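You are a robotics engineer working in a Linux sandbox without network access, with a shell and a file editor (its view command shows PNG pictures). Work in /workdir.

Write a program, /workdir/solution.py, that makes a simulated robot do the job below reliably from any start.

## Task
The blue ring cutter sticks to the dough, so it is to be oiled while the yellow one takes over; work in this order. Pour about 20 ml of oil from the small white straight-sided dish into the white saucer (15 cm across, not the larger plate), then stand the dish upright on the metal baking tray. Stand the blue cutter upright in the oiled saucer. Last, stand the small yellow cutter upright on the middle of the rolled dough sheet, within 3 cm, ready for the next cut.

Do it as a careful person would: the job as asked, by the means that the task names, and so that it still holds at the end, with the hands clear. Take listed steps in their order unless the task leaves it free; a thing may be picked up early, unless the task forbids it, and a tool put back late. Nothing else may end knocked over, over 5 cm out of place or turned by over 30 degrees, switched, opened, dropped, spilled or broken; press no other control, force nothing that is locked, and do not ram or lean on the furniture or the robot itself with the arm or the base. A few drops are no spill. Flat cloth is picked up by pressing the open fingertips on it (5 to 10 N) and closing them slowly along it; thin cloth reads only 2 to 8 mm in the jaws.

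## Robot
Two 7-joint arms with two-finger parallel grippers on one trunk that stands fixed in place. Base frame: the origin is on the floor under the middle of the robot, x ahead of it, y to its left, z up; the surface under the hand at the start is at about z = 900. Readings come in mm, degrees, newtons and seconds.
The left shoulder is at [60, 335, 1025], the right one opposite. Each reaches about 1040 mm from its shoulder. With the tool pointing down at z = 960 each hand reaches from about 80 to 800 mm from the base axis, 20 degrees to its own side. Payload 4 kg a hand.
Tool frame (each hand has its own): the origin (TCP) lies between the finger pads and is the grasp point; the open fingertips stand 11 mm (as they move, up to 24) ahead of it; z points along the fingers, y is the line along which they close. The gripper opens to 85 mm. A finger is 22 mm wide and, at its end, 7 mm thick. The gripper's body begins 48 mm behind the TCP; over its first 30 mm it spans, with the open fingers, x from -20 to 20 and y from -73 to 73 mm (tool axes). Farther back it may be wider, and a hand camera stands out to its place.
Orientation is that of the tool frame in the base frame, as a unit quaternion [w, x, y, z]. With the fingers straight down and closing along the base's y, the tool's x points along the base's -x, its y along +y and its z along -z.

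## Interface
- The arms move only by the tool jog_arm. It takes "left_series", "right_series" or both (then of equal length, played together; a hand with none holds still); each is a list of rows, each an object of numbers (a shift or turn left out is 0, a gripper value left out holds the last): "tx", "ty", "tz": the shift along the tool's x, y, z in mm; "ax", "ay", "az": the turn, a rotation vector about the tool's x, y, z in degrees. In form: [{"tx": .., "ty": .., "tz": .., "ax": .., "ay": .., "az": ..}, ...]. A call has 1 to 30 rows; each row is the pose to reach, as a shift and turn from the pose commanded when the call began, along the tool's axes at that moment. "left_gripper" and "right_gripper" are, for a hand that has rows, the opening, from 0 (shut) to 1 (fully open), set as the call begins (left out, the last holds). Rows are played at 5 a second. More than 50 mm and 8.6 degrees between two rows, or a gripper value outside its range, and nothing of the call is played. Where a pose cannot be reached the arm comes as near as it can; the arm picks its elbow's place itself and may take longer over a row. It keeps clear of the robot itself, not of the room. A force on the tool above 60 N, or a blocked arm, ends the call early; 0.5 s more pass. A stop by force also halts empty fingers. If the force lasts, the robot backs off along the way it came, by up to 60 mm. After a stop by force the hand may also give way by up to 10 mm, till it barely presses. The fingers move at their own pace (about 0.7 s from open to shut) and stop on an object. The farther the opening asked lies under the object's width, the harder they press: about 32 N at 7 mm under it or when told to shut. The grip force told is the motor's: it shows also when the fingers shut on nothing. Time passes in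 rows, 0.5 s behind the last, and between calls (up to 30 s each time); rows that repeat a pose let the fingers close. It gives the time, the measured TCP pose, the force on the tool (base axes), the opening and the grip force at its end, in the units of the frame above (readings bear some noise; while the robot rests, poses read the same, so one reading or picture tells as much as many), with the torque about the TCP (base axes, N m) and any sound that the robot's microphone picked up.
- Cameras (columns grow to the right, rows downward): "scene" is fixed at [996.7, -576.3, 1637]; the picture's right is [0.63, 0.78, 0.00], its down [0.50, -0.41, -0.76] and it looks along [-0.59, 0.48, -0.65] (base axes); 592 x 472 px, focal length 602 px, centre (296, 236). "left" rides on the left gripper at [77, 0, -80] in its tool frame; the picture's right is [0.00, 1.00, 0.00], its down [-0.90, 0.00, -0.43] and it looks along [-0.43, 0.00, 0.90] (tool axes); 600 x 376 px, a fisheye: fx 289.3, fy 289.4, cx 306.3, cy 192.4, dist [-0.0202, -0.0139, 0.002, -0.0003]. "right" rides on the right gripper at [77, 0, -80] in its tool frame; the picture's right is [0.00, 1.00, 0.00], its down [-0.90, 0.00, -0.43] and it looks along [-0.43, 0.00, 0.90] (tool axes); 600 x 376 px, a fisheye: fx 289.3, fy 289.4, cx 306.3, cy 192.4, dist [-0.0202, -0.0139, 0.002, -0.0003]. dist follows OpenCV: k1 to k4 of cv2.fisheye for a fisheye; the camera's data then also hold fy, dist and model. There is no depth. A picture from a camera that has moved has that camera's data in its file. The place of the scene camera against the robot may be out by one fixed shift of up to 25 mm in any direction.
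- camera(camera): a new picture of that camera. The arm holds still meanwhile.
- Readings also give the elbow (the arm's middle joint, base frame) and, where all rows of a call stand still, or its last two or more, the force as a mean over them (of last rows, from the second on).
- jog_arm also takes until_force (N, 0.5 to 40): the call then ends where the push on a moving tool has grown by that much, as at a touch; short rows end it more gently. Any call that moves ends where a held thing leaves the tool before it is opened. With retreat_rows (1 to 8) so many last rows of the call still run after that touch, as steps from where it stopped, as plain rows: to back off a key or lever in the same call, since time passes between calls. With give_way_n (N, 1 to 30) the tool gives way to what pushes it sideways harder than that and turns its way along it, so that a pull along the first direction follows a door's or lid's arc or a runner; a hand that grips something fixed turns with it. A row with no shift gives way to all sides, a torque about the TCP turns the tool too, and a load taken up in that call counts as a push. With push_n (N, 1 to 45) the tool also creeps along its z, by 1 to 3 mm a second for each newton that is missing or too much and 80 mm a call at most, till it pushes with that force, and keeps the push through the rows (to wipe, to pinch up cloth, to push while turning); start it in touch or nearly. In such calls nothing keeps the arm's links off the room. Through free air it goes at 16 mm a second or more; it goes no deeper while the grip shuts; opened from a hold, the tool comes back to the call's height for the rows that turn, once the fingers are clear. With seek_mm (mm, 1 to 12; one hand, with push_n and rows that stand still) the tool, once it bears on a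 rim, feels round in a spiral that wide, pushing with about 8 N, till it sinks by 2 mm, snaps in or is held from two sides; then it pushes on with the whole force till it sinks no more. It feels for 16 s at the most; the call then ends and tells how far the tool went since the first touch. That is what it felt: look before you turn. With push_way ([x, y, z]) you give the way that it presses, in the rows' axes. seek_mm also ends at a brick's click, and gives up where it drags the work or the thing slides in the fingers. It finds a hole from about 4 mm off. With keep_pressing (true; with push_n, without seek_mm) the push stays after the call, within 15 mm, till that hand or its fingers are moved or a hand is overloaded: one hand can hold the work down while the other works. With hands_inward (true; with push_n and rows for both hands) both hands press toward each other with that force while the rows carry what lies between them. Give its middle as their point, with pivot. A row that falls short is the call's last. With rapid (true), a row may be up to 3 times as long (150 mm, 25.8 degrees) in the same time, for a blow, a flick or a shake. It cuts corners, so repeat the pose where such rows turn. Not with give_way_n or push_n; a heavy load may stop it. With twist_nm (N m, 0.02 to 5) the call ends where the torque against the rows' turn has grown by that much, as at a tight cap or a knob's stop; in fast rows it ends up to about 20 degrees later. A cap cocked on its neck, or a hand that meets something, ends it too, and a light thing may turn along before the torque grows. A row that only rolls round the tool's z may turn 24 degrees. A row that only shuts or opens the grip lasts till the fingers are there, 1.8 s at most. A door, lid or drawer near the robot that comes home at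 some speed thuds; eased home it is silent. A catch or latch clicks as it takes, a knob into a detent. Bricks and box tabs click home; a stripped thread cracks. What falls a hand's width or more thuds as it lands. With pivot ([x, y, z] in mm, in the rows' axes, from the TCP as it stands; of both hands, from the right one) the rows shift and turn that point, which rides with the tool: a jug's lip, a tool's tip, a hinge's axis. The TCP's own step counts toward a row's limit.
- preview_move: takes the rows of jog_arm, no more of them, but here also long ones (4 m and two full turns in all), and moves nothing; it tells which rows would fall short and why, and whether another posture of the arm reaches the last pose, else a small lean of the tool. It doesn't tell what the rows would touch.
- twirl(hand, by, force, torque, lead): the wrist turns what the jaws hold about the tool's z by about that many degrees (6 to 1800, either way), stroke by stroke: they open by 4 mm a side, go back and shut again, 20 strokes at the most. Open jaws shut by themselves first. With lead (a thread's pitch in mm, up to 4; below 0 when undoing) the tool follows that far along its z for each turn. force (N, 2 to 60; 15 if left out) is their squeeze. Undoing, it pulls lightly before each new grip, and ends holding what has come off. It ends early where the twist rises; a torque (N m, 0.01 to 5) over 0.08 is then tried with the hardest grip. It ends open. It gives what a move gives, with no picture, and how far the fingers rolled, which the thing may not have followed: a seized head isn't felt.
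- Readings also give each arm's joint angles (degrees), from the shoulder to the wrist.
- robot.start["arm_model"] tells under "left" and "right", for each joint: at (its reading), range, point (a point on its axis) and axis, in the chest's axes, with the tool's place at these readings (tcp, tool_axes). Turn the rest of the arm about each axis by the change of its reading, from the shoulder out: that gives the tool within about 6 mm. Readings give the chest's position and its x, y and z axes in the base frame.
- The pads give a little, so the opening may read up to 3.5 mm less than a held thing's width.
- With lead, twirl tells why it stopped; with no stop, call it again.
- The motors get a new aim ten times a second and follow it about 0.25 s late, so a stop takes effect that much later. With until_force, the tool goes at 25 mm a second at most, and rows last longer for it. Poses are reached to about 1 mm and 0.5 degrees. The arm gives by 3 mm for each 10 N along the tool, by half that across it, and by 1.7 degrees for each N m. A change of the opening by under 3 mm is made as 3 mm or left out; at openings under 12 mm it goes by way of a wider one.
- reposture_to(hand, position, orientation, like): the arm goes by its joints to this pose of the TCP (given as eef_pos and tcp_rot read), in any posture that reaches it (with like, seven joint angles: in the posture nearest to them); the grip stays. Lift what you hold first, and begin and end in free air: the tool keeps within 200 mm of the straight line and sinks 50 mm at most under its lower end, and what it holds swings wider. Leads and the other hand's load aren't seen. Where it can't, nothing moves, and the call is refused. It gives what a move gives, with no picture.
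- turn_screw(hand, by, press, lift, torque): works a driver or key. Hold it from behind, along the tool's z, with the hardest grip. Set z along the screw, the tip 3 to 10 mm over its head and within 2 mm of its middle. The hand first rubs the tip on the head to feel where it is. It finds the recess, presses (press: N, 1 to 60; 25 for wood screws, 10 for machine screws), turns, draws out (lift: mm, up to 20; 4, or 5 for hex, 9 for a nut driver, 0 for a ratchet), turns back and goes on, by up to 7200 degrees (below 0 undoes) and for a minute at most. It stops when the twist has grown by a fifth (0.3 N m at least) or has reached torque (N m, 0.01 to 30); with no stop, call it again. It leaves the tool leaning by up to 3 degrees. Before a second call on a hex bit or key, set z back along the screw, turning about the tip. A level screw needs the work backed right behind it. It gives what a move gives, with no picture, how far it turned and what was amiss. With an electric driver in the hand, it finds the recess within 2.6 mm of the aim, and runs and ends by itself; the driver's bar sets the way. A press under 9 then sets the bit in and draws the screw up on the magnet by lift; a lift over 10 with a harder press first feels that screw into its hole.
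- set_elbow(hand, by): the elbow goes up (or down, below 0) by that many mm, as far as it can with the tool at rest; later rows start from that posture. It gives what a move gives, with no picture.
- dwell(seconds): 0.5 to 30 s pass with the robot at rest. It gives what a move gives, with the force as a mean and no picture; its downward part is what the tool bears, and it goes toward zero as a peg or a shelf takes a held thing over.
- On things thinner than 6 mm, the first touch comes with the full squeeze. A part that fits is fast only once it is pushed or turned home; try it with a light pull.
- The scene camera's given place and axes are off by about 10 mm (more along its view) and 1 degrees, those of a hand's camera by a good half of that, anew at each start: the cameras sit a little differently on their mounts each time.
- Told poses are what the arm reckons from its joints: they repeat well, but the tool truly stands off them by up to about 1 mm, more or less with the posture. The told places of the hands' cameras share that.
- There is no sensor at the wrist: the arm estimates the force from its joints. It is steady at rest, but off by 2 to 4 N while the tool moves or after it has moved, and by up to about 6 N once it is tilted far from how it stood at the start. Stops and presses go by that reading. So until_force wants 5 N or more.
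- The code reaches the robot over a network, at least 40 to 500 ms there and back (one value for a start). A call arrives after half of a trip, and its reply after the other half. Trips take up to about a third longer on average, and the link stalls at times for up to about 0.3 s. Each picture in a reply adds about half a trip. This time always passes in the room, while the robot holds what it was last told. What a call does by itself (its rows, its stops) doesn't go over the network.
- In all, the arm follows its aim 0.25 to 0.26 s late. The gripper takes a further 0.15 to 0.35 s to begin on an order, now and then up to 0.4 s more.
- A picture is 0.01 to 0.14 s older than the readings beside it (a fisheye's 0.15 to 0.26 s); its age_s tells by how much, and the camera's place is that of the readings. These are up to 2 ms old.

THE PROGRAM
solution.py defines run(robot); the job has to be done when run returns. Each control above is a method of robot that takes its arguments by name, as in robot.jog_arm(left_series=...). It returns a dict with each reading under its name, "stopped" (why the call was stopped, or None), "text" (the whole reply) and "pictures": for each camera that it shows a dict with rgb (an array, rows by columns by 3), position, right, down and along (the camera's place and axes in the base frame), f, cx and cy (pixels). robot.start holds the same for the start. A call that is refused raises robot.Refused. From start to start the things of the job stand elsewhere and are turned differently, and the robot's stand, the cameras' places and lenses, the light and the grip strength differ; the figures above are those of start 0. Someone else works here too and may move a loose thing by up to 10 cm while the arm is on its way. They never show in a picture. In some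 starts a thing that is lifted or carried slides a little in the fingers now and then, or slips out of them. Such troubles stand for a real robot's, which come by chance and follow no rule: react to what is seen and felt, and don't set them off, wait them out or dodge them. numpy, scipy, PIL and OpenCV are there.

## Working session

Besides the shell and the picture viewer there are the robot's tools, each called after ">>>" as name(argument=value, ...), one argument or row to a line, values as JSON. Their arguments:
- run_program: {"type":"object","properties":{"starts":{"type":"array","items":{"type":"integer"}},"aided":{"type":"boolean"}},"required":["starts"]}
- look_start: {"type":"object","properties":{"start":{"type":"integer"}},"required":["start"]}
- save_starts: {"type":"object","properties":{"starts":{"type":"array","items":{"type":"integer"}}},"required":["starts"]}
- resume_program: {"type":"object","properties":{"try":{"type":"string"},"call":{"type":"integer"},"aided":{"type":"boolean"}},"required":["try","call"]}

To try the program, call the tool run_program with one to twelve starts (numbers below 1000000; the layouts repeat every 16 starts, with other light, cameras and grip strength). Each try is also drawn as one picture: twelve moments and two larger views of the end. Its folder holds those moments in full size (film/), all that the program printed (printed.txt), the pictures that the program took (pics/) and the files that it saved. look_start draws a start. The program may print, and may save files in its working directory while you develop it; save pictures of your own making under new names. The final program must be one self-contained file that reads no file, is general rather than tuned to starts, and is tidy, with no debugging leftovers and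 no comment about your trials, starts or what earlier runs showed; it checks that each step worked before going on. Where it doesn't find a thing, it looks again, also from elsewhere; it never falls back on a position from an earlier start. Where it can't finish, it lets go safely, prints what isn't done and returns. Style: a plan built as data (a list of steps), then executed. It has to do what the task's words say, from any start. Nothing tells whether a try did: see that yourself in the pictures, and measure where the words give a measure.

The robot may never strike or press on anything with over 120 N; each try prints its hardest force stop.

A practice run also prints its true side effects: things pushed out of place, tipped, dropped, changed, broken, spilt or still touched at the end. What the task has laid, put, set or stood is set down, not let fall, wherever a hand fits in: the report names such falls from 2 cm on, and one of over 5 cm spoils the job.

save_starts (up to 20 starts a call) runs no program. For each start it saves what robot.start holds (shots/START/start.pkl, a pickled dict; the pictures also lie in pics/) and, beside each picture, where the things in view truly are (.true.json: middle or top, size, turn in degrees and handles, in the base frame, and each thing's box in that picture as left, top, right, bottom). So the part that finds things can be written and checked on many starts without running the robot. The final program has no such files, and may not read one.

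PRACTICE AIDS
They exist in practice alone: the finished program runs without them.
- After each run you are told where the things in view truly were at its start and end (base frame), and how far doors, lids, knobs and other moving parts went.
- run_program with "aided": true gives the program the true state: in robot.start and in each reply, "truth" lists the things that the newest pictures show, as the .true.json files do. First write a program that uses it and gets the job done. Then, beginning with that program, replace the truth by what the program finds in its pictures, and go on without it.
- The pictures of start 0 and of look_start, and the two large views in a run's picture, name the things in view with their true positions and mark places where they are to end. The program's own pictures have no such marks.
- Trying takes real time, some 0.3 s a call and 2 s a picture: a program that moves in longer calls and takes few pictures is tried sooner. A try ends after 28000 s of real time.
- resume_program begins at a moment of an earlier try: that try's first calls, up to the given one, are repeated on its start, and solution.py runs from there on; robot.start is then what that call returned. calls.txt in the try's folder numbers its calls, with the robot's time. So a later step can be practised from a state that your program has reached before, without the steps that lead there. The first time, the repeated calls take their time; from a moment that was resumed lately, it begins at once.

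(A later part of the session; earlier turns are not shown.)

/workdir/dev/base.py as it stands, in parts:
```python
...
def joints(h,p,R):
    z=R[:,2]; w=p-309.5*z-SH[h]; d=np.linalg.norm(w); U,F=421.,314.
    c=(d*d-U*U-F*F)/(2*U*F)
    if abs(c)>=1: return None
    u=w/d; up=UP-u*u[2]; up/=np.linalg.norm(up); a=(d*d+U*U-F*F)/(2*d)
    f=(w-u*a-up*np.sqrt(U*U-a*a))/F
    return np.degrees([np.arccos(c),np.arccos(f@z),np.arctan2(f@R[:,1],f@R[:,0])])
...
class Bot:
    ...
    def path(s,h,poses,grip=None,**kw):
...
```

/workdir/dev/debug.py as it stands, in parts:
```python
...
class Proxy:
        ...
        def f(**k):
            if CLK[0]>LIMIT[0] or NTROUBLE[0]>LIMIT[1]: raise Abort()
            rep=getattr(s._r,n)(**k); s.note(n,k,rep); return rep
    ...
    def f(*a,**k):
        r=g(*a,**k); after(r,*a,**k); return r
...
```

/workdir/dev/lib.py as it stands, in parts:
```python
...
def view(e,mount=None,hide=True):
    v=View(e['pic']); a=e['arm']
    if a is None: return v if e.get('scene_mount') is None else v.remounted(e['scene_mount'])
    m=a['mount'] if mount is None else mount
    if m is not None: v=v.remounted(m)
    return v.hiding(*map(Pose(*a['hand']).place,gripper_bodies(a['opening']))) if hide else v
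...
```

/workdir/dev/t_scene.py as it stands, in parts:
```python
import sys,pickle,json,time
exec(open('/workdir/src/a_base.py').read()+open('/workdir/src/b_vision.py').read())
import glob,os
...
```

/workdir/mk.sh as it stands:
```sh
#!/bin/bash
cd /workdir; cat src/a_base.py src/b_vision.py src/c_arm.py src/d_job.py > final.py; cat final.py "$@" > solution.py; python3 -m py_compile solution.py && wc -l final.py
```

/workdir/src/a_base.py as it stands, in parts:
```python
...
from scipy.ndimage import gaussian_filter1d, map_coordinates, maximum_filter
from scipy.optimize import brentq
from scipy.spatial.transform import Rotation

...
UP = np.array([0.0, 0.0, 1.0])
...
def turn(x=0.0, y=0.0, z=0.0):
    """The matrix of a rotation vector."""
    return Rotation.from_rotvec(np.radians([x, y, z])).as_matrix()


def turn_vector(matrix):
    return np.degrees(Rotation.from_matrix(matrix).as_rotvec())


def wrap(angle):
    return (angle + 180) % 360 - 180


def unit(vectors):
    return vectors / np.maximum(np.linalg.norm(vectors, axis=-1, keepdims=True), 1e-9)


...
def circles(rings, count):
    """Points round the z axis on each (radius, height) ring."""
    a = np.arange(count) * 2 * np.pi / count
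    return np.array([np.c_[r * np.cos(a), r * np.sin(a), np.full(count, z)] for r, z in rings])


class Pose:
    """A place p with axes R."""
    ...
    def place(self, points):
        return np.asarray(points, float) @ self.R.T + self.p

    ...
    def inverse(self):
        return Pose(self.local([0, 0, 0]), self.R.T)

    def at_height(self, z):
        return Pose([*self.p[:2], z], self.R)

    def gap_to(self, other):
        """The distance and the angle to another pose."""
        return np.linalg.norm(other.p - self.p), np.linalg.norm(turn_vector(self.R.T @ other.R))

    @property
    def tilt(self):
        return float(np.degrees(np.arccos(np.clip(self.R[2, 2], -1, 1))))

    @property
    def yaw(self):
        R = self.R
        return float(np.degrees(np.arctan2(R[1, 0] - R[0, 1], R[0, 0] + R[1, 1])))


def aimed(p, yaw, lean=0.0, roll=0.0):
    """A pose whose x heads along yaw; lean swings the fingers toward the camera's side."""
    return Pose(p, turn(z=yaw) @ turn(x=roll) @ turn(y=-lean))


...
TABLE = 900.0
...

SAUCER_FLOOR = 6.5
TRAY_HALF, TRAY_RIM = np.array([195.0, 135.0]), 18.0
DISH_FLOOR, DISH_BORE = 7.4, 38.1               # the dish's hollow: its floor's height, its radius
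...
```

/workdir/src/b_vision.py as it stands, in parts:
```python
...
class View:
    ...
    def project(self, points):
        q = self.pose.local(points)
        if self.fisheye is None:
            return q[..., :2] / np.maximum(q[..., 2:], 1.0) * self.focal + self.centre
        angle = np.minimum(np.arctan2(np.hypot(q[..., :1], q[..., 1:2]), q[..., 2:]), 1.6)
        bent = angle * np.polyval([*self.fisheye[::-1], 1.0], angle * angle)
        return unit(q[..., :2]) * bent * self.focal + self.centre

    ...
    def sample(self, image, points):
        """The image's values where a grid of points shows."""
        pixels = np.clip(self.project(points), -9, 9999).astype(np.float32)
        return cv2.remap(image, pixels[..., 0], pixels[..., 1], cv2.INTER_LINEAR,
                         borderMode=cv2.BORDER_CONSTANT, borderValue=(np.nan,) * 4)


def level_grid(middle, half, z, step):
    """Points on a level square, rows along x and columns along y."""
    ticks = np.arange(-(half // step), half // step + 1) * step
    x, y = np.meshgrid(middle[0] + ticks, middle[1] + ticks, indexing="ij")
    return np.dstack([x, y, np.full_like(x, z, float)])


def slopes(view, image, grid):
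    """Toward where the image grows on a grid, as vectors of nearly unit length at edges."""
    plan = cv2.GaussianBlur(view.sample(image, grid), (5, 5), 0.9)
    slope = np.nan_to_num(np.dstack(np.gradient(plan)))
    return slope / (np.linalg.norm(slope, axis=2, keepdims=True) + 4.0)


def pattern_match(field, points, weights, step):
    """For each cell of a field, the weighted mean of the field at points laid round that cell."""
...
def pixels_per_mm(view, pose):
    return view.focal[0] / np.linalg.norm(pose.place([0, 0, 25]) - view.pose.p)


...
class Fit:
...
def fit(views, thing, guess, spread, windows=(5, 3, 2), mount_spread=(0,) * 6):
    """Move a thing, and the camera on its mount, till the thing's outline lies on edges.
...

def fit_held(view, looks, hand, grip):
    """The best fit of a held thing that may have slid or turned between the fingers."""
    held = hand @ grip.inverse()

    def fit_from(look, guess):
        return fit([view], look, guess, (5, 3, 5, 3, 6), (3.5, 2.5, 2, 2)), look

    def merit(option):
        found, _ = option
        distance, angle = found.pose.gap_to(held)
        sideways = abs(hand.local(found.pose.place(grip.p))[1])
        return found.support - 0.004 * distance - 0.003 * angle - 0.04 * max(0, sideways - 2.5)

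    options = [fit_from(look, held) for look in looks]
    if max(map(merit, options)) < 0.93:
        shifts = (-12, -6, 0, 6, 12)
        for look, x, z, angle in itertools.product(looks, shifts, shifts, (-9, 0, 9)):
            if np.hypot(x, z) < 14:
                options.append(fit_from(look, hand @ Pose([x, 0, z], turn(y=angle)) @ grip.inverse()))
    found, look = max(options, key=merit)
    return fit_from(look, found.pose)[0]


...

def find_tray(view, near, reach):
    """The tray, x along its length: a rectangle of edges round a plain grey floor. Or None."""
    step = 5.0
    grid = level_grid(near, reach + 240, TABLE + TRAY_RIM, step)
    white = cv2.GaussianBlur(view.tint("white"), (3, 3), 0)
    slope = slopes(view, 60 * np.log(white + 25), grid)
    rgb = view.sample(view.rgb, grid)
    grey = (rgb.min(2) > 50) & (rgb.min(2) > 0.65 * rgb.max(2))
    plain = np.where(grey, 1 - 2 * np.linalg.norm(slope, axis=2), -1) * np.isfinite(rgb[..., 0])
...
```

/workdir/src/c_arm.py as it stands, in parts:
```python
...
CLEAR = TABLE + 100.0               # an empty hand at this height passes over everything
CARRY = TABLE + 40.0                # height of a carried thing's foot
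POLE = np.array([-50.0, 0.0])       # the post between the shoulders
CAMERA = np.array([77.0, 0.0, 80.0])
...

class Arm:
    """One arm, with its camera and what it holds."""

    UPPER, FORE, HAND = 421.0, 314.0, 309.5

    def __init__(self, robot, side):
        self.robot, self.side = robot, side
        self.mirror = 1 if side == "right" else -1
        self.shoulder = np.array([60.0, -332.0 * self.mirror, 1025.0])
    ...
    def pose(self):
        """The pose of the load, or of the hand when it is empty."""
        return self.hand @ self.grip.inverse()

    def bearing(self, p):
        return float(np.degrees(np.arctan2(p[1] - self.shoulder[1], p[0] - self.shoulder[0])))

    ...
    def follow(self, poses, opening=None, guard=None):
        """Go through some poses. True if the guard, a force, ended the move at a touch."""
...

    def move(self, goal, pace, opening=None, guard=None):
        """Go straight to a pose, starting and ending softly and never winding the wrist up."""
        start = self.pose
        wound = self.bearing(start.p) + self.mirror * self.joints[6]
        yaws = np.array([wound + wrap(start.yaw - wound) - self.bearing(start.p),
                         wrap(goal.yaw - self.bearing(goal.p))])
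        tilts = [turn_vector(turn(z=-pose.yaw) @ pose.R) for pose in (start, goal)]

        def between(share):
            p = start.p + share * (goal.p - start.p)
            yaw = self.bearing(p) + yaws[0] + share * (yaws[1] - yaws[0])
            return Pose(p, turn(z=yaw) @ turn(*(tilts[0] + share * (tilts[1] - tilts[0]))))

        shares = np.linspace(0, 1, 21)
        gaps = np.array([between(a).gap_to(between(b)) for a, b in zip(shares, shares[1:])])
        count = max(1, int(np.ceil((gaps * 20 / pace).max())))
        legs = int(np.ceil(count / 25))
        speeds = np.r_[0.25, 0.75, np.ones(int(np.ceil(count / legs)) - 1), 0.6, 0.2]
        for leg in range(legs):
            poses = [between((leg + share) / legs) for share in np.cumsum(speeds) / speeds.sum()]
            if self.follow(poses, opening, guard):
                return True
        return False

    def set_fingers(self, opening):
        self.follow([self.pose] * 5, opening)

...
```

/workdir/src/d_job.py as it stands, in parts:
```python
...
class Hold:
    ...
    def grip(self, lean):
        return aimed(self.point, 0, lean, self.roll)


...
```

```bash
cd /workdir; cp -r src src_016; python3 - <<'E'
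import sys; sys.path.insert(0,'dev'); from sub import sub
sub('src/a_base.py',
("from scipy.optimize import brentq\n","from scipy.optimize import brentq, minimize\n"),
('''    def gap_to(self''','''    def raised(self, by):
        return Pose(self.p + by * UP, self.R)

    def at_yaw(self, yaw):
        """The pose turned about its own z till it heads along yaw."""
        return Pose(self.p, self.R @ turn(z=yaw - self.yaw))

    def gap_to(self'''),
('''    @property
    def edges(self):''','''    @property
    def middle(self):
        return self.height / 2 * UP

    @property
    def edges(self):'''),
('''SAUCER_FLOOR = 6.5
''','''UPRIGHT = 6.0                                   # a thing tilted less than this stands upright
SAUCER_FLOOR = 6.5
'''))
sub('src/b_vision.py',
(('def fit_held(','def find_tray('),'''def fit_held(view, thing, hand, grip):
    """The best fit of a held thing that may have slid or turned between the fingers."""
    held = hand @ grip.inverse()

    def fit_from(guess):
        return fit([view], thing, guess, (5, 3, 5, 3, 6), (3.5, 2.5, 2, 2))

    def merit(found):
        slide = (found.pose.place(thing.middle) - held.place(thing.middle)) @ hand.R
        return (found.support - np.abs(slide) @ (0.008, 0, 0.004) - 0.05 * max(0, abs(slide[1]) - 3)
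                - 0.004 * found.pose.gap_to(held)[1])

    fits = [fit_from(held)]
    if merit(fits[0]) < 0.93:
        for x, z, angle in itertools.product((-5, 0, 5), range(-24, 19, 6), (-9, 0, 9)):
            fits.append(fit_from(hand @ Pose([x, 0, z], turn(y=angle)) @ grip.inverse()))
    return fit_from(max(fits, key=merit).pose)


def coloured(rgb, colour):
    """Which pixels have the hue of a cutter."""
    hue, saturation, value = np.moveaxis(cv2.cvtColor(np.nan_to_num(rgb), cv2.COLOR_RGB2HSV), 2, 0)
    low, high = {"blue": (175, 215), "yellow": (28, 60)}[colour]
    return (hue > low) & (hue < high) & (saturation > 0.22) & (saturation * value > 18)


def has_colour(view, thing, pose):
    """Whether a cutter's wall shows the cutter's hue nearly all round."""
    if thing.colour == "white":
        return True
    wall = [(r - inset, z) for r, z in thing.outline[:2] for inset in (0.5, 1.5, 3)]
    rgb = view.sample(view.rgb, pose.place(circles(wall, 36)))
    seen = np.isfinite(rgb).all((0, 2))
    return seen.sum() > 10 and coloured(rgb, thing.colour).any(0)[seen].mean() > 0.75


def likely_spots(view, thing, near, reach, z):
    """Places within reach at which edges run as they would round a thing at height z."""
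    step = 2.0
    image = view.tint(thing.colour)
    spots = []
    for rings, falling in thing.edges:
        match = 0
        for radius, height in (rings[0], rings[-1]):
            grid = level_grid(near, reach + thing.radius, z + height, step)
            ring = circles([(radius, 0)], 180)[0]
            inward = -falling * unit(ring)[:, :2]
            match += pattern_match(slopes(view, image, grid), ring, inward, step)
        inside = np.linalg.norm(grid[..., :2] - near[:2], axis=2) < reach
        peaks = inside & (match == maximum_filter(match, 9))
        spots += list(grid[peaks][np.argsort(-match[peaks])[:5 if falling == 1 else 3]])
    return [np.array([x, y, z]) for x, y, _ in spots]


def best_fit(view, thing, guesses, spread, support):
    """Of the fits from some guesses, the best that has this much support. Or None."""
    fits = [fit([view], thing, guess, spread, (thing.radius / 8, 4, 2.5, 2)) for guess in guesses]
    fits = [f for f in fits if f.support > support and has_colour(view, thing, f.pose)]
    return max(fits, key=lambda f: f.support * (1 + f.seen), default=None)


def find_upright(view, thing, near, reach, z, spread):
    """A thing that stands at height z within reach of a place, or None."""
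    guesses = map(Pose, likely_spots(view, thing, near, reach, z))
    return best_fit(view, thing, guesses, spread, 0.6 if thing.colour == "white" else 0.75)


def find_tilted(view, thing, near, reach, z):
    """A thing that rests with one side on something higher than z, or None."""
    guesses = [Pose(spot + (8 + thing.height) * UP, aimed(spot, yaw, 15).R) @ Pose(-thing.height * UP)
               for spot in likely_spots(view, thing, near, reach, z + 8) for yaw in range(0, 360, 60)]
    return best_fit(view, thing, guesses, (12, 12, 6, 10, 10), 0.8)


def find_lying(view, thing, near, reach, z):
    """A cutter on its side, by the shape of its patch of colour: its top half is narrower."""
    patch = coloured(view.rgb, thing.colour).astype(np.float32)
    grid = level_grid(near, reach, z + thing.radius, 2.0)
    plan = np.nan_to_num(view.sample(patch, grid))
    match = cv2.GaussianBlur(plan, (0, 0), 6) - cv2.GaussianBlur(plan, (0, 0), 16)
    spot = grid[np.unravel_index(match.argmax(), match.shape)]

    top, shoulder, foot = thing.outline
    halves = circles([top, (top[0], shoulder[1]), shoulder, foot], 32).reshape(2, -1, 3)
    zoom, half = 4, int(1.8 * thing.radius * pixels_per_mm(view, Pose(spot)))
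    corner = view.project(spot).round() - half
    crop = np.c_[np.eye(2), -corner] * zoom
    tint = np.nan_to_num(view.tint(thing.colour)) * cv2.dilate(patch, np.ones((3, 3)))
    tint = cv2.warpAffine(tint, crop, (2 * half * zoom,) * 2)
    shown = tint > max(0.4 * np.percentile(tint, 90), 10)

    def pose_at(x, y, lift, heading):
        return aimed(spot + [x, y, lift], heading, -95) @ Pose(-thing.middle)

    def mismatch(numbers):
        shape = np.zeros(shown.shape, np.uint8)
        for points in halves:
            pixels = (view.project(pose_at(*numbers).place(points)) - corner) * zoom
            cv2.fillConvexPoly(shape, cv2.convexHull(pixels.round().astype(np.int32)), 1)
        return (shape != shown).sum() / max(shown.sum(), 1) + 0.0005 * numbers[2] ** 2

    steps = np.r_[np.zeros((1, 4)), np.diag([4, 4, 3, 20])]
    best = min((minimize(mismatch, steps[0], method="Nelder-Mead",
                         options={"initial_simplex": steps + [0, 0, 0, heading], "maxfev": 150})
                for heading in range(0, 360, 45)), key=lambda result: result.fun)
    return Fit(pose_at(*best.x), 1 - best.fun) if best.fun < 0.25 else None


'''))
sub('src/c_arm.py',
('''CARRY = TABLE + 40.0                # height of a carried thing's foot
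''',''),
('''class Arm:''','''def hand_points(*openings):
    """Corners of the gripper at some openings, of its base and of its camera."""
    base = circles([(40, 85), (50, 150)], 8).reshape(-1, 3)
    camera = [(100, y, z) for y in (-25, 25) for z in (60, 100)]
    return np.vstack([*itertools.chain(*map(gripper_bodies, openings)), base, camera])


class Arm:'''),
(('    def move(self','    def set_fingers('),'''    def way(self, start, goal, twist):
        """A straight way between poses, by share, on which the wrist starts at a twist
        against the arm's bearing and never winds up."""
        twists = np.array([twist + wrap(start.yaw - self.bearing(start.p) - twist),
                           wrap(goal.yaw - self.bearing(goal.p))])
        tilts = np.array([turn_vector(turn(z=-pose.yaw) @ pose.R) for pose in (start, goal)])

        def between(share):
            mix = np.array([1 - share, share])
            p = mix @ [start.p, goal.p]
            return Pose(p, turn(z=self.bearing(p) + mix @ twists) @ turn(*mix @ tilts))

        return between

    def move(self, goal, pace, opening=None, guard=None):
        """Go straight to a pose, starting and ending softly. True if the guard ended it."""
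        between = self.way(self.pose, goal, self.mirror * self.joints[6])
        shares = np.linspace(0, 1, 21)
        gaps = np.array([between(a).gap_to(between(b)) for a, b in zip(shares, shares[1:])])
        count = max(1, int(np.ceil((gaps * 20 / pace).max())))
        legs = int(np.ceil(count / 25))
        speeds = np.r_[0.25, 0.75, np.ones(int(np.ceil(count / legs)) - 1), 0.6, 0.2]
        for leg in range(legs):
            poses = [between((leg + share) / legs) for share in np.cumsum(speeds) / speeds.sum()]
            if self.follow(poses, opening, guard):
                return True
        return False

'''))
E
sed -n 1,75p src/d_job.py | head -5
```

```text
# ------------------------------------------------------------------------------ planning

@dataclass(frozen=True)
```

```bash
cd /workdir; cat mk.sh; wc -l src/*.py; cat src/a_base.py src/b_vision.py
```

```text
#!/bin/bash
cd /workdir; cat src/a_base.py src/b_vision.py src/c_arm.py src/d_job.py > final.py; cat final.py "$@" > solution.py; python3 -m py_compile solution.py && wc -l final.py
  164 src/a_base.py
  399 src/b_vision.py
  215 src/c_arm.py
  569 src/d_job.py
 1347 total
"""Oil a saucer from a dish, then stand the dish and two dough cutters in their places.

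Lengths are in mm, angles in degrees, volumes in ml, and places in the robot's base frame.
A hand's frame is its tool frame with y and z reversed, so that z is up when the fingers
point down; its x is the camera's side. A thing's frame lies in the middle of its foot.
"""
import contextlib
import copy
import itertools
from dataclasses import dataclass, replace

import cv2
import numpy as np
from scipy.ndimage import gaussian_filter1d, map_coordinates, maximum_filter
from scipy.optimize import brentq, minimize
from scipy.spatial.transform import Rotation


class Trouble(Exception):
    """An action did not work out; it may be tried again."""


class OutOfReach(Trouble):
    """An arm could not follow its rows."""


# ------------------------------------------------------------------------------ geometry

UP = np.array([0.0, 0.0, 1.0])
FLIP = np.diag([1.0, -1.0, -1.0])


def turn(x=0.0, y=0.0, z=0.0):
    """The matrix of a rotation vector."""
    return Rotation.from_rotvec(np.radians([x, y, z])).as_matrix()


def turn_vector(matrix):
    return np.degrees(Rotation.from_matrix(matrix).as_rotvec())


def wrap(angle):
    return (angle + 180) % 360 - 180


def unit(vectors):
    return vectors / np.maximum(np.linalg.norm(vectors, axis=-1, keepdims=True), 1e-9)


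def apart(a, b):
    """The distance of two places, seen from above."""
    return float(np.hypot(a[0] - b[0], a[1] - b[1]))


def circles(rings, count):
    """Points round the z axis on each (radius, height) ring."""
    a = np.arange(count) * 2 * np.pi / count
    return np.array([np.c_[r * np.cos(a), r * np.sin(a), np.full(count, z)] for r, z in rings])


class Pose:
    """A place p with axes R."""

    def __init__(self, p=(0, 0, 0), R=np.eye(3)):
        self.p, self.R = np.array(p, float), R

    def __matmul__(self, other):
        return Pose(self.place(other.p), self.R @ other.R)

    def place(self, points):
        return np.asarray(points, float) @ self.R.T + self.p

    def local(self, points):
        return (np.asarray(points, float) - self.p) @ self.R

    def inverse(self):
        return Pose(self.local([0, 0, 0]), self.R.T)

    def at_height(self, z):
        return Pose([*self.p[:2], z], self.R)

    def raised(self, by):
        return Pose(self.p + by * UP, self.R)

    def at_yaw(self, yaw):
        """The pose turned about its own z till it heads along yaw."""
        return Pose(self.p, self.R @ turn(z=yaw - self.yaw))

    def gap_to(self, other):
        """The distance and the angle to another pose."""
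        return np.linalg.norm(other.p - self.p), np.linalg.norm(turn_vector(self.R.T @ other.R))

    @property
    def tilt(self):
        return float(np.degrees(np.arccos(np.clip(self.R[2, 2], -1, 1))))

    @property
    def yaw(self):
        R = self.R
        return float(np.degrees(np.arctan2(R[1, 0] - R[0, 1], R[0, 0] + R[1, 1])))


def aimed(p, yaw, lean=0.0, roll=0.0):
    """A pose whose x heads along yaw; lean swings the fingers toward the camera's side."""
    return Pose(p, turn(z=yaw) @ turn(x=roll) @ turn(y=-lean))


# -------------------------------------------------------------------------------- things

TABLE = 900.0
WORKSPACE = np.array([400.0, -50.0, TABLE]), 700.0      # middle and radius of the area searched


@dataclass(frozen=True)
class Round:
    """A round thing, told by (radius, height) rings."""
    name: str
    colour: str
    outline: tuple
    roughness: float        # how far the real outline strays from the rings
    hollows: tuple = ()     # sets of rings, seen through which its colour is weaker
    stands_out: bool = True  # whether its outline shows against the ground

    @property
    def radius(self):
        return max(r for r, _ in self.outline)

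    @property
    def height(self):
        return max(z for _, z in self.outline)

    @property
    def middle(self):
        return self.height / 2 * UP

    @property
    def edges(self):
        """Sets of rings, each with 1 if the colour fades outward across it, -1 if inward."""
        return [(self.outline, 1)] * self.stands_out + [(rings, -1) for rings in self.hollows]


@dataclass(frozen=True)
class Flat:
    """A flat thing that others are stood on."""
    name: str
    top: float              # height of the face that bears them


SAUCER = Round("saucer", "white", ((74.8, 19.3),), 0.4)
DISH_MOUTH, DISH_BOTTOM = (40.55, 45.0), (38.1, 9.0)
DISH = Round("oil dish", "white", ((45.0, 44.8), (43.0, 2.0)), 0.6, ((DISH_MOUTH,),))
DISH_ON_METAL = replace(DISH, hollows=((DISH_MOUTH,), (DISH_MOUTH, DISH_BOTTOM)), stands_out=False)
BLUE = Round("blue cutter", "blue", ((27.7, 33.4), (30.5, 17.0), (28.8, 0.5)), 1.2,
             (((25.9, 33.4), (28.8, 0.5)),))
YELLOW = Round("yellow cutter", "yellow", ((20.7, 33.3), (23.5, 17.0), (22.3, 0.5)), 1.2,
               (((18.5, 33.3), (21.2, 0.5)),))
TRAY = Flat("baking tray", 4.0)
DOUGH = Flat("dough sheet", 8.0)

UPRIGHT = 6.0                                   # a thing tilted less than this stands upright
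SAUCER_FLOOR = 6.5
TRAY_HALF, TRAY_RIM = np.array([195.0, 135.0]), 18.0
DISH_FLOOR, DISH_BORE = 7.4, 38.1               # the dish's hollow: its floor's height, its radius
DISH_LIP = np.array([0.0, -45.0, 46.0])


# -------------------------------------------------------------------------------- vision

RING_POINTS = 96


class View:
    """A picture with its camera. Pixels hidden by the hand or its load read as NaN."""

    def __init__(self, picture):
        self.rgb = np.array(picture["rgb"], np.float32)
        axes = np.array([picture["right"], picture["down"], picture["along"]], float).T
        self.told = self.pose = Pose(picture["position"], Rotation.from_matrix(axes).as_matrix())
        self.focal = np.array([picture["f"], picture.get("fy", picture["f"])], float)
        self.centre = np.array([picture["cx"], picture["cy"]], float)
        self.fisheye = picture["dist"] if picture.get("model") == "fisheye" else None
        if self.fisheye is not None:
            rows, columns = np.indices(self.rgb.shape[:2])
            off_axis = np.hypot(columns - self.centre[0], rows - self.centre[1]) / self.focal[0]
            self.rgb[off_axis > 1.03] = np.nan

    def remounted(self, mount):
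        """The same picture with the camera shifted and turned on its mount."""
        view = copy.copy(self)
        view.pose = self.told @ Pose(mount[:3], turn(*mount[3:]))
        return view

    def project(self, points):
        q = self.pose.local(points)
        if self.fisheye is None:
            return q[..., :2] / np.maximum(q[..., 2:], 1.0) * self.focal + self.centre
        angle = np.minimum(np.arctan2(np.hypot(q[..., :1], q[..., 1:2]), q[..., 2:]), 1.6)
        bent = angle * np.polyval([*self.fisheye[::-1], 1.0], angle * angle)
        return unit(q[..., :2]) * bent * self.focal + self.centre

    def hiding(self, *bodies):
        """The same picture without what these convex bodies cover."""
        cover = np.zeros(self.rgb.shape[:2], np.uint8)
        for points in bodies:
            pixels = self.project(np.reshape(points, (-1, 3))).round().astype(np.int32)
            cv2.fillConvexPoly(cover, cv2.convexHull(pixels), 1)
        view = copy.copy(self)
        view.rgb = self.rgb.copy()
        view.rgb[cv2.dilate(cover, np.ones((5, 5), np.uint8)) > 0] = np.nan
        return view

    def tint(self, colour):
        """How strongly each pixel shows a colour."""
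        r, g, b = np.moveaxis(self.rgb, 2, 0)
        if colour == "blue":
            return np.maximum(np.minimum(g, b) - r, 0)
        if colour == "yellow":
            return np.maximum(np.minimum(r, g) - b, 0)
        return np.minimum(np.minimum(r, g), b)

    def sample(self, image, points):
        """The image's values where a grid of points shows."""
        pixels = np.clip(self.project(points), -9, 9999).astype(np.float32)
        return cv2.remap(image, pixels[..., 0], pixels[..., 1], cv2.INTER_LINEAR,
                         borderMode=cv2.BORDER_CONSTANT, borderValue=(np.nan,) * 4)


def level_grid(middle, half, z, step):
    """Points on a level square, rows along x and columns along y."""
    ticks = np.arange(-(half // step), half // step + 1) * step
    x, y = np.meshgrid(middle[0] + ticks, middle[1] + ticks, indexing="ij")
    return np.dstack([x, y, np.full_like(x, z, float)])


def slopes(view, image, grid):
    """Toward where the image grows on a grid, as vectors of nearly unit length at edges."""
    plan = cv2.GaussianBlur(view.sample(image, grid), (5, 5), 0.9)
    slope = np.nan_to_num(np.dstack(np.gradient(plan)))
    return slope / (np.linalg.norm(slope, axis=2, keepdims=True) + 4.0)


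def pattern_match(field, points, weights, step):
    """For each cell of a field, the weighted mean of the field at points laid round that cell."""
    cells = np.round(points[:, :2] / step).astype(int)
    size = np.abs(cells).max()
    kernel = np.zeros((2 * size + 1, 2 * size + 1, field.shape[2]), np.float32)
    np.add.at(kernel, tuple((cells + size).T), weights / len(points))
    return sum(cv2.filter2D(field[..., k], -1, kernel[..., k], borderType=cv2.BORDER_CONSTANT)
               for k in range(field.shape[2]))


def trace(view, image, rings, pose, window, falling):
    """Look for edges, up to window mm off, round some rings or round what shows through them.

    falling is 1 for the first, where the image falls outward, and -1 for the second. Gives
    the rings' points, the edges' pixels, the normals and the edges' strengths (0 for none).
    """
    points = circles(rings, RING_POINTS)
    pixels = view.project(pose.place(points))
    tangents = np.roll(pixels, -1, 1) - np.roll(pixels, 1, 1)
    normals = unit(tangents[..., ::-1] * [1, -1])
    outward = ((pixels - pixels.mean(1, keepdims=True)) * normals).sum((1, 2), keepdims=True)
    points, pixels = points.reshape(-1, 3), pixels.reshape(-1, 2)
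    normals = (normals * np.sign(outward)).reshape(-1, 2)
    beyond = pixels @ normals.T - (pixels * normals).sum(1)     # of each point, past each tangent
    bounding = beyond.max(0 if falling == 1 else 1) < 0.05
    points, pixels, normals = points[bounding], pixels[bounding], normals[bounding] * falling

    reach = max(2.5, window * pixels_per_mm(view, pose))
    offsets = np.arange(-reach, reach + 0.01, 0.25)
    across = pixels[:, None] + offsets[:, None] * normals[:, None]
    values = map_coordinates(image, [across[..., 1], across[..., 0]], order=1, cval=np.nan)
    seen = np.isfinite(values).all(1)
    fall = -4 * gaussian_filter1d(values[seen], 3, axis=1, order=1, mode="nearest")
    best = (fall * (1 - 0.5 * (offsets / reach) ** 2)).argmax(1)
    strength = fall[np.arange(len(best)), best] * (best > 1) * (best < len(offsets) - 2)
    edges = pixels[seen] + offsets[best, None] * normals[seen]
    return points[seen], edges, normals[seen], np.maximum(strength, 0)


def pixels_per_mm(view, pose):
    return view.focal[0] / np.linalg.norm(pose.place([0, 0, 25]) - view.pose.p)


@dataclass
class Fit:
    pose: Pose
    support: float          # share of the visible outline that has an edge on it
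    seen: float = 1.0       # share of the outline that is visible
    mount: np.ndarray = None


def fit(views, thing, guess, spread, windows=(5, 3, 2), mount_spread=(0,) * 6):
    """Move a thing, and the camera on its mount, till the thing's outline lies on edges.

    spread tells how far the guess may be off: along its x, y and z, and about its x and y.
    """
    scale = np.array([*spread, *mount_spread], float)
    free = np.flatnonzero(scale)
    images = [view.tint(thing.colour) for view in views]
    middle = Pose([0, 0, 0.6 * thing.height])

    def state(x):
        pose = guess @ middle @ Pose(x[:3], turn(*x[3:5])) @ middle.inverse()
        return pose, [view.remounted(x[5:]) for view in views] if scale[5:].any() else views

    def misses(x, traces):
        pose, cameras = state(x)
        return np.concatenate([((cameras[k].project(pose.place(points)) - edges) * normals).sum(1)
                               for k, points, edges, normals, _ in traces])

    x = np.zeros(11)
    for window in windows:
        pose, cameras = state(x)
        traces = [(k, *trace(cameras[k], images[k], rings, pose, window, falling))
                  for k in range(len(views)) for rings, falling in thing.edges]
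        strength = np.concatenate([t[4] for t in traces])
        slack = 0.4 + pixels_per_mm(cameras[0], pose) * max(thing.roughness, window / 5)
        for _ in range(4):
            miss = misses(x, traces)
            weight = np.clip(strength / 12, 0, 1) ** 2 / (1 + (miss / slack) ** 2) ** 2 / slack ** 2
            rates = np.array([misses(x + 1e-4 * scale * (np.arange(11) == k), traces) - miss
                              for k in free]) / 1e-4
            x[free] -= scale[free] * np.linalg.solve((rates * weight) @ rates.T + np.eye(len(free)),
                                                     (rates * weight) @ miss + x[free] / scale[free])
    hits = (np.abs(misses(x, traces)) < 1.3 * slack) & (strength > 4)
    whole = RING_POINTS * len(thing.edges) * len(views)
    return Fit(state(x)[0], hits.sum() / max(len(hits), 0.4 * whole), len(hits) / whole, x[5:])


def fit_held(view, thing, hand, grip):
    """The best fit of a held thing that may have slid or turned between the fingers."""
    held = hand @ grip.inverse()

    def fit_from(guess):
        return fit([view], thing, guess, (5, 3, 5, 3, 6), (3.5, 2.5, 2, 2))

    def merit(found):
        slide = (found.pose.place(thing.middle) - held.place(thing.middle)) @ hand.R
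        return (found.support - np.abs(slide) @ (0.008, 0, 0.004) - 0.05 * max(0, abs(slide[1]) - 3)
                - 0.004 * found.pose.gap_to(held)[1])

    fits = [fit_from(held)]
    if merit(fits[0]) < 0.93:
        for x, z, angle in itertools.product((-5, 0, 5), range(-24, 19, 6), (-9, 0, 9)):
            fits.append(fit_from(hand @ Pose([x, 0, z], turn(y=angle)) @ grip.inverse()))
    return fit_from(max(fits, key=merit).pose)


def coloured(rgb, colour):
    """Which pixels have the hue of a cutter."""
    hue, saturation, value = np.moveaxis(cv2.cvtColor(np.nan_to_num(rgb), cv2.COLOR_RGB2HSV), 2, 0)
    low, high = {"blue": (175, 215), "yellow": (28, 60)}[colour]
    return (hue > low) & (hue < high) & (saturation > 0.22) & (saturation * value > 18)


def has_colour(view, thing, pose):
    """Whether a cutter's wall shows the cutter's hue nearly all round."""
    if thing.colour == "white":
        return True
    wall = [(r - inset, z) for r, z in thing.outline[:2] for inset in (0.5, 1.5, 3)]
    rgb = view.sample(view.rgb, pose.place(circles(wall, 36)))
    seen = np.isfinite(rgb).all((0, 2))
    return seen.sum() > 10 and coloured(rgb, thing.colour).any(0)[seen].mean() > 0.75


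def likely_spots(view, thing, near, reach, z):
    """Places within reach at which edges run as they would round a thing at height z."""
    step = 2.0
    image = view.tint(thing.colour)
    spots = []
    for rings, falling in thing.edges:
        match = 0
        for radius, height in (rings[0], rings[-1]):
            grid = level_grid(near, reach + thing.radius, z + height, step)
            ring = circles([(radius, 0)], 180)[0]
            inward = -falling * unit(ring)[:, :2]
            match += pattern_match(slopes(view, image, grid), ring, inward, step)
        inside = np.linalg.norm(grid[..., :2] - near[:2], axis=2) < reach
        peaks = inside & (match == maximum_filter(match, 9))
        spots += list(grid[peaks][np.argsort(-match[peaks])[:5 if falling == 1 else 3]])
    return [np.array([x, y, z]) for x, y, _ in spots]


def best_fit(view, thing, guesses, spread, support):
    """Of the fits from some guesses, the best that has this much support. Or None."""
    fits = [fit([view], thing, guess, spread, (thing.radius / 8, 4, 2.5, 2)) for guess in guesses]
    fits = [f for f in fits if f.support > support and has_colour(view, thing, f.pose)]
    return max(fits, key=lambda f: f.support * (1 + f.seen), default=None)


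def find_upright(view, thing, near, reach, z, spread):
    """A thing that stands at height z within reach of a place, or None."""
    guesses = map(Pose, likely_spots(view, thing, near, reach, z))
    return best_fit(view, thing, guesses, spread, 0.6 if thing.colour == "white" else 0.75)


def find_tilted(view, thing, near, reach, z):
    """A thing that rests with one side on something higher than z, or None."""
    guesses = [Pose(spot + (8 + thing.height) * UP, aimed(spot, yaw, 15).R) @ Pose(-thing.height * UP)
               for spot in likely_spots(view, thing, near, reach, z + 8) for yaw in range(0, 360, 60)]
    return best_fit(view, thing, guesses, (12, 12, 6, 10, 10), 0.8)


def find_lying(view, thing, near, reach, z):
    """A cutter on its side, by the shape of its patch of colour: its top half is narrower."""
    patch = coloured(view.rgb, thing.colour).astype(np.float32)
    grid = level_grid(near, reach, z + thing.radius, 2.0)
    plan = np.nan_to_num(view.sample(patch, grid))
    match = cv2.GaussianBlur(plan, (0, 0), 6) - cv2.GaussianBlur(plan, (0, 0), 16)
    spot = grid[np.unravel_index(match.argmax(), match.shape)]

    top, shoulder, foot = thing.outline
    halves = circles([top, (top[0], shoulder[1]), shoulder, foot], 32).reshape(2, -1, 3)
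    zoom, half = 4, int(1.8 * thing.radius * pixels_per_mm(view, Pose(spot)))
    corner = view.project(spot).round() - half
    crop = np.c_[np.eye(2), -corner] * zoom
    tint = np.nan_to_num(view.tint(thing.colour)) * cv2.dilate(patch, np.ones((3, 3)))
    tint = cv2.warpAffine(tint, crop, (2 * half * zoom,) * 2)
    shown = tint > max(0.4 * np.percentile(tint, 90), 10)

    def pose_at(x, y, lift, heading):
        return aimed(spot + [x, y, lift], heading, -95) @ Pose(-thing.middle)

    def mismatch(numbers):
        shape = np.zeros(shown.shape, np.uint8)
        for points in halves:
            pixels = (view.project(pose_at(*numbers).place(points)) - corner) * zoom
            cv2.fillConvexPoly(shape, cv2.convexHull(pixels.round().astype(np.int32)), 1)
        return (shape != shown).sum() / max(shown.sum(), 1) + 0.0005 * numbers[2] ** 2

    steps = np.r_[np.zeros((1, 4)), np.diag([4, 4, 3, 20])]
    best = min((minimize(mismatch, steps[0], method="Nelder-Mead",
                         options={"initial_simplex": steps + [0, 0, 0, heading], "maxfev": 150})
                for heading in range(0, 360, 45)), key=lambda result: result.fun)
    return Fit(pose_at(*best.x), 1 - best.fun) if best.fun < 0.25 else None


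def find_tray(view, near, reach):
    """The tray, x along its length: a rectangle of edges round a plain grey floor. Or None."""
    step = 5.0
    grid = level_grid(near, reach + 240, TABLE + TRAY_RIM, step)
    white = cv2.GaussianBlur(view.tint("white"), (3, 3), 0)
    slope = slopes(view, 60 * np.log(white + 25), grid)
    rgb = view.sample(view.rgb, grid)
    grey = (rgb.min(2) > 50) & (rgb.min(2) > 0.65 * rgb.max(2))
    plain = np.where(grey, 1 - 2 * np.linalg.norm(slope, axis=2), -1) * np.isfinite(rgb[..., 0])

    rim, inward = [], []
    for axis, side in itertools.product((0, 1), (-1, 1)):
        normal, along = np.eye(3)[axis] * side, np.eye(3)[1 - axis]
        run = np.arange(20 - TRAY_HALF[1 - axis], TRAY_HALF[1 - axis] - 20, 2.0)
        rim += [normal * TRAY_HALF[axis] + along * s for s in run]
        inward += [-normal] * len(run)
    floor = level_grid((0, 0), TRAY_HALF[0], 0, step).reshape(-1, 3)
    floor = floor[(np.abs(floor[:, :2]) < TRAY_HALF - 30).all(1)]

    distance = np.linalg.norm(grid[..., :2] - near[:2], axis=2)
    penalty = np.where(distance < reach, 0.03 * distance / reach, 9.0)
    options = []
    for yaw in range(0, 180, 3):
        R = turn(z=yaw)
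        match = (0.6 * pattern_match(slope, rim @ R.T, (inward @ R.T)[:, :2], step)
                 + 0.4 * pattern_match(plain[..., None].astype(np.float32), floor @ R.T, 1, step))
        cell = np.unravel_index((match - penalty).argmax(), match.shape)
        options.append((float(match[cell]), Pose([*grid[cell][:2], TABLE], R)))
    match, pose = max(options, key=lambda option: option[0])
    seen = np.mean([np.isfinite(view.sample(white, pose.place(part + TRAY_RIM * UP)[None])).mean()
                    for part in (rim, floor)])
    return Fit(pose, match / seen, seen) if seen > 0.25 and match > 0.4 * seen else None


def find_dough(view, near, reach):
    """The middle of the pale sheet on the red mat, without the rounds cut from it. Or None."""
    step = 2.0
    grid = level_grid(near, reach + 200, TABLE + DOUGH.top, step)
    rgb = view.sample(view.rgb, grid)
    r, g, b = np.moveaxis(np.nan_to_num(rgb), 2, 0)
    red = (r > 70) & (g < 0.72 * r) & (b < 0.8 * r)
    pale = (g > 90) & (g > 0.85 * r) & (b > 0.62 * g) & (r > 0.7 * g)

    def disc(size):
        return cv2.getStructuringElement(cv2.MORPH_ELLIPSE, (size, size))

    mask = cv2.morphologyEx(pale.astype(np.uint8), cv2.MORPH_OPEN, disc(5))
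    mask = cv2.morphologyEx(mask, cv2.MORPH_CLOSE, disc(7))
    outlines = cv2.findContours(mask, cv2.RETR_EXTERNAL, cv2.CHAIN_APPROX_SIMPLE)[0]
    for outline in sorted(outlines, key=cv2.contourArea, reverse=True):
        sheet = cv2.fillConvexPoly(np.zeros_like(mask), cv2.convexHull(outline), 1)
        border = cv2.dilate(sheet, disc(13)) > cv2.dilate(sheet, disc(5))
        uncut = cv2.morphologyEx(sheet * ~red, cv2.MORPH_OPEN, disc(35)) > 0
        if uncut.sum() * step ** 2 < 20000 or sheet.sum() * step ** 2 > 100000:
            continue
        middle = grid[uncut].mean(0)
        if red[border].mean() > 0.3 and apart(middle, near) < reach:
            return Fit(Pose([*middle[:2], TABLE]), float(red[border].mean()))
    return None


# ----------------------------------------------------------------------------------- oil

OIL_SCALE = 1.15                    # the dish holds more than a plain cylinder of its bore
OIL_BULGE = 1.5                     # how high oil stands over the lip before it runs
SAUCER_SLOPE = (30.0, 74.8), (7.5, 18.5)                # radii of the saucer's bowl, its heights
POOL_VOLUME = (38.0, 41.0, 44.0, 47.0, 55.0), (9.0, 14.0, 20.0, 26.0, 46.0)   # radii, volumes


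def oil_volume(level, tilt):
    """The oil in the tilted dish whose surface lies that high over the middle of its foot."""
    z = np.linspace(DISH_FLOOR, DISH.height, 300)
    sin, cos = np.sin(np.radians(max(tilt, 0.1))), np.cos(np.radians(tilt))
    chord = np.clip((level - z * cos) / sin / DISH_BORE, -1, 1)
    areas = DISH_BORE ** 2 * (np.arccos(-chord) + chord * np.sqrt(1 - chord ** 2))
    return OIL_SCALE * areas.mean() * (z[-1] - z[0]) / 1000


def oil_kept(tilt):
    """The most oil that stays in the dish at this tilt."""
    a = np.radians(tilt)
    return oil_volume(DISH.height * np.cos(a) - DISH_MOUTH[0] * np.sin(a) + OIL_BULGE, tilt)


def gauge_oil(view, dish):
    """The oil in the held dish, from the height at which its floor turns yellow. Or None."""
    floor = level_grid((0, 0), DISH_BORE, DISH_FLOOR, 0.5).reshape(-1, 3)
    floor = floor[np.hypot(floor[:, 0], floor[:, 1]) < DISH_BORE - 2]
    eye = dish.local(view.pose.p)
    at_mouth = floor + (eye - floor) * (DISH.height - DISH_FLOOR) / (eye[2] - DISH_FLOOR)
    points = dish.place(floor[np.hypot(at_mouth[:, 0], at_mouth[:, 1]) < DISH_BORE])
    r, g, b = view.sample(view.rgb, points[None])[0].T + 3
    yellow, heights = np.log((r + g) / 2 / b), points[:, 2] - dish.p[2]
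    yellow, heights = yellow[np.isfinite(yellow)], heights[np.isfinite(yellow)]
    bands = np.round(heights / 0.3).astype(int)
    levels = np.array([k for k in np.unique(bands) if (bands == k).sum() >= 8])
    profile = np.array([np.median(yellow[bands == k]) for k in levels])
    if len(profile) < 20:
        return None
    limit = np.percentile(profile, 5) + 0.14
    dry = np.flatnonzero((profile < limit) & (levels > levels[profile.argmax()]))
    if not len(dry) or profile.max() < limit + 0.1:
        return None
    k = dry[0]
    return oil_volume(0.3 * np.interp(limit, profile[[k, k - 1]], levels[[k, k - 1]]), dish.tilt)


def gauge_pool(view, saucer):
    """The oil in the saucer, from the radius of its pool. None unless that is a clean circle."""
    radii = np.arange(30, 60, 0.25)
    rings = circles([(r, np.interp(r, *SAUCER_SLOPE)) for r in radii], 72)
    white = np.log(view.sample(view.tint("white"), rings + [*saucer[:2], TABLE]) + 10)
    rise = np.nan_to_num(gaussian_filter1d(white, 2, axis=0, order=1)) * (radii > 36.5)[:, None]
    clear = rise.max(0) > 0.03
    edge = radii[rise.argmax(0)][clear]
    if len(edge) < 25:
        return None
    terms = np.c_[np.ones(len(edge)), unit(rings[0, clear, :2])]
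    circle = np.array([np.median(edge), 0, 0])
    for slack in (3, 2, 1, 0.5, 0.5):
        weighted = terms.T / (1 + ((edge - terms @ circle) / slack) ** 2) ** 2
        circle = np.linalg.solve(weighted @ terms + np.diag([0, 0.3, 0.3]), weighted @ edge)
    if circle[0] < POOL_VOLUME[0][0] or (np.abs(edge - terms @ circle) < 0.6).mean() < 0.75:
        return None
    return float(np.interp(circle[0], *POOL_VOLUME))
```

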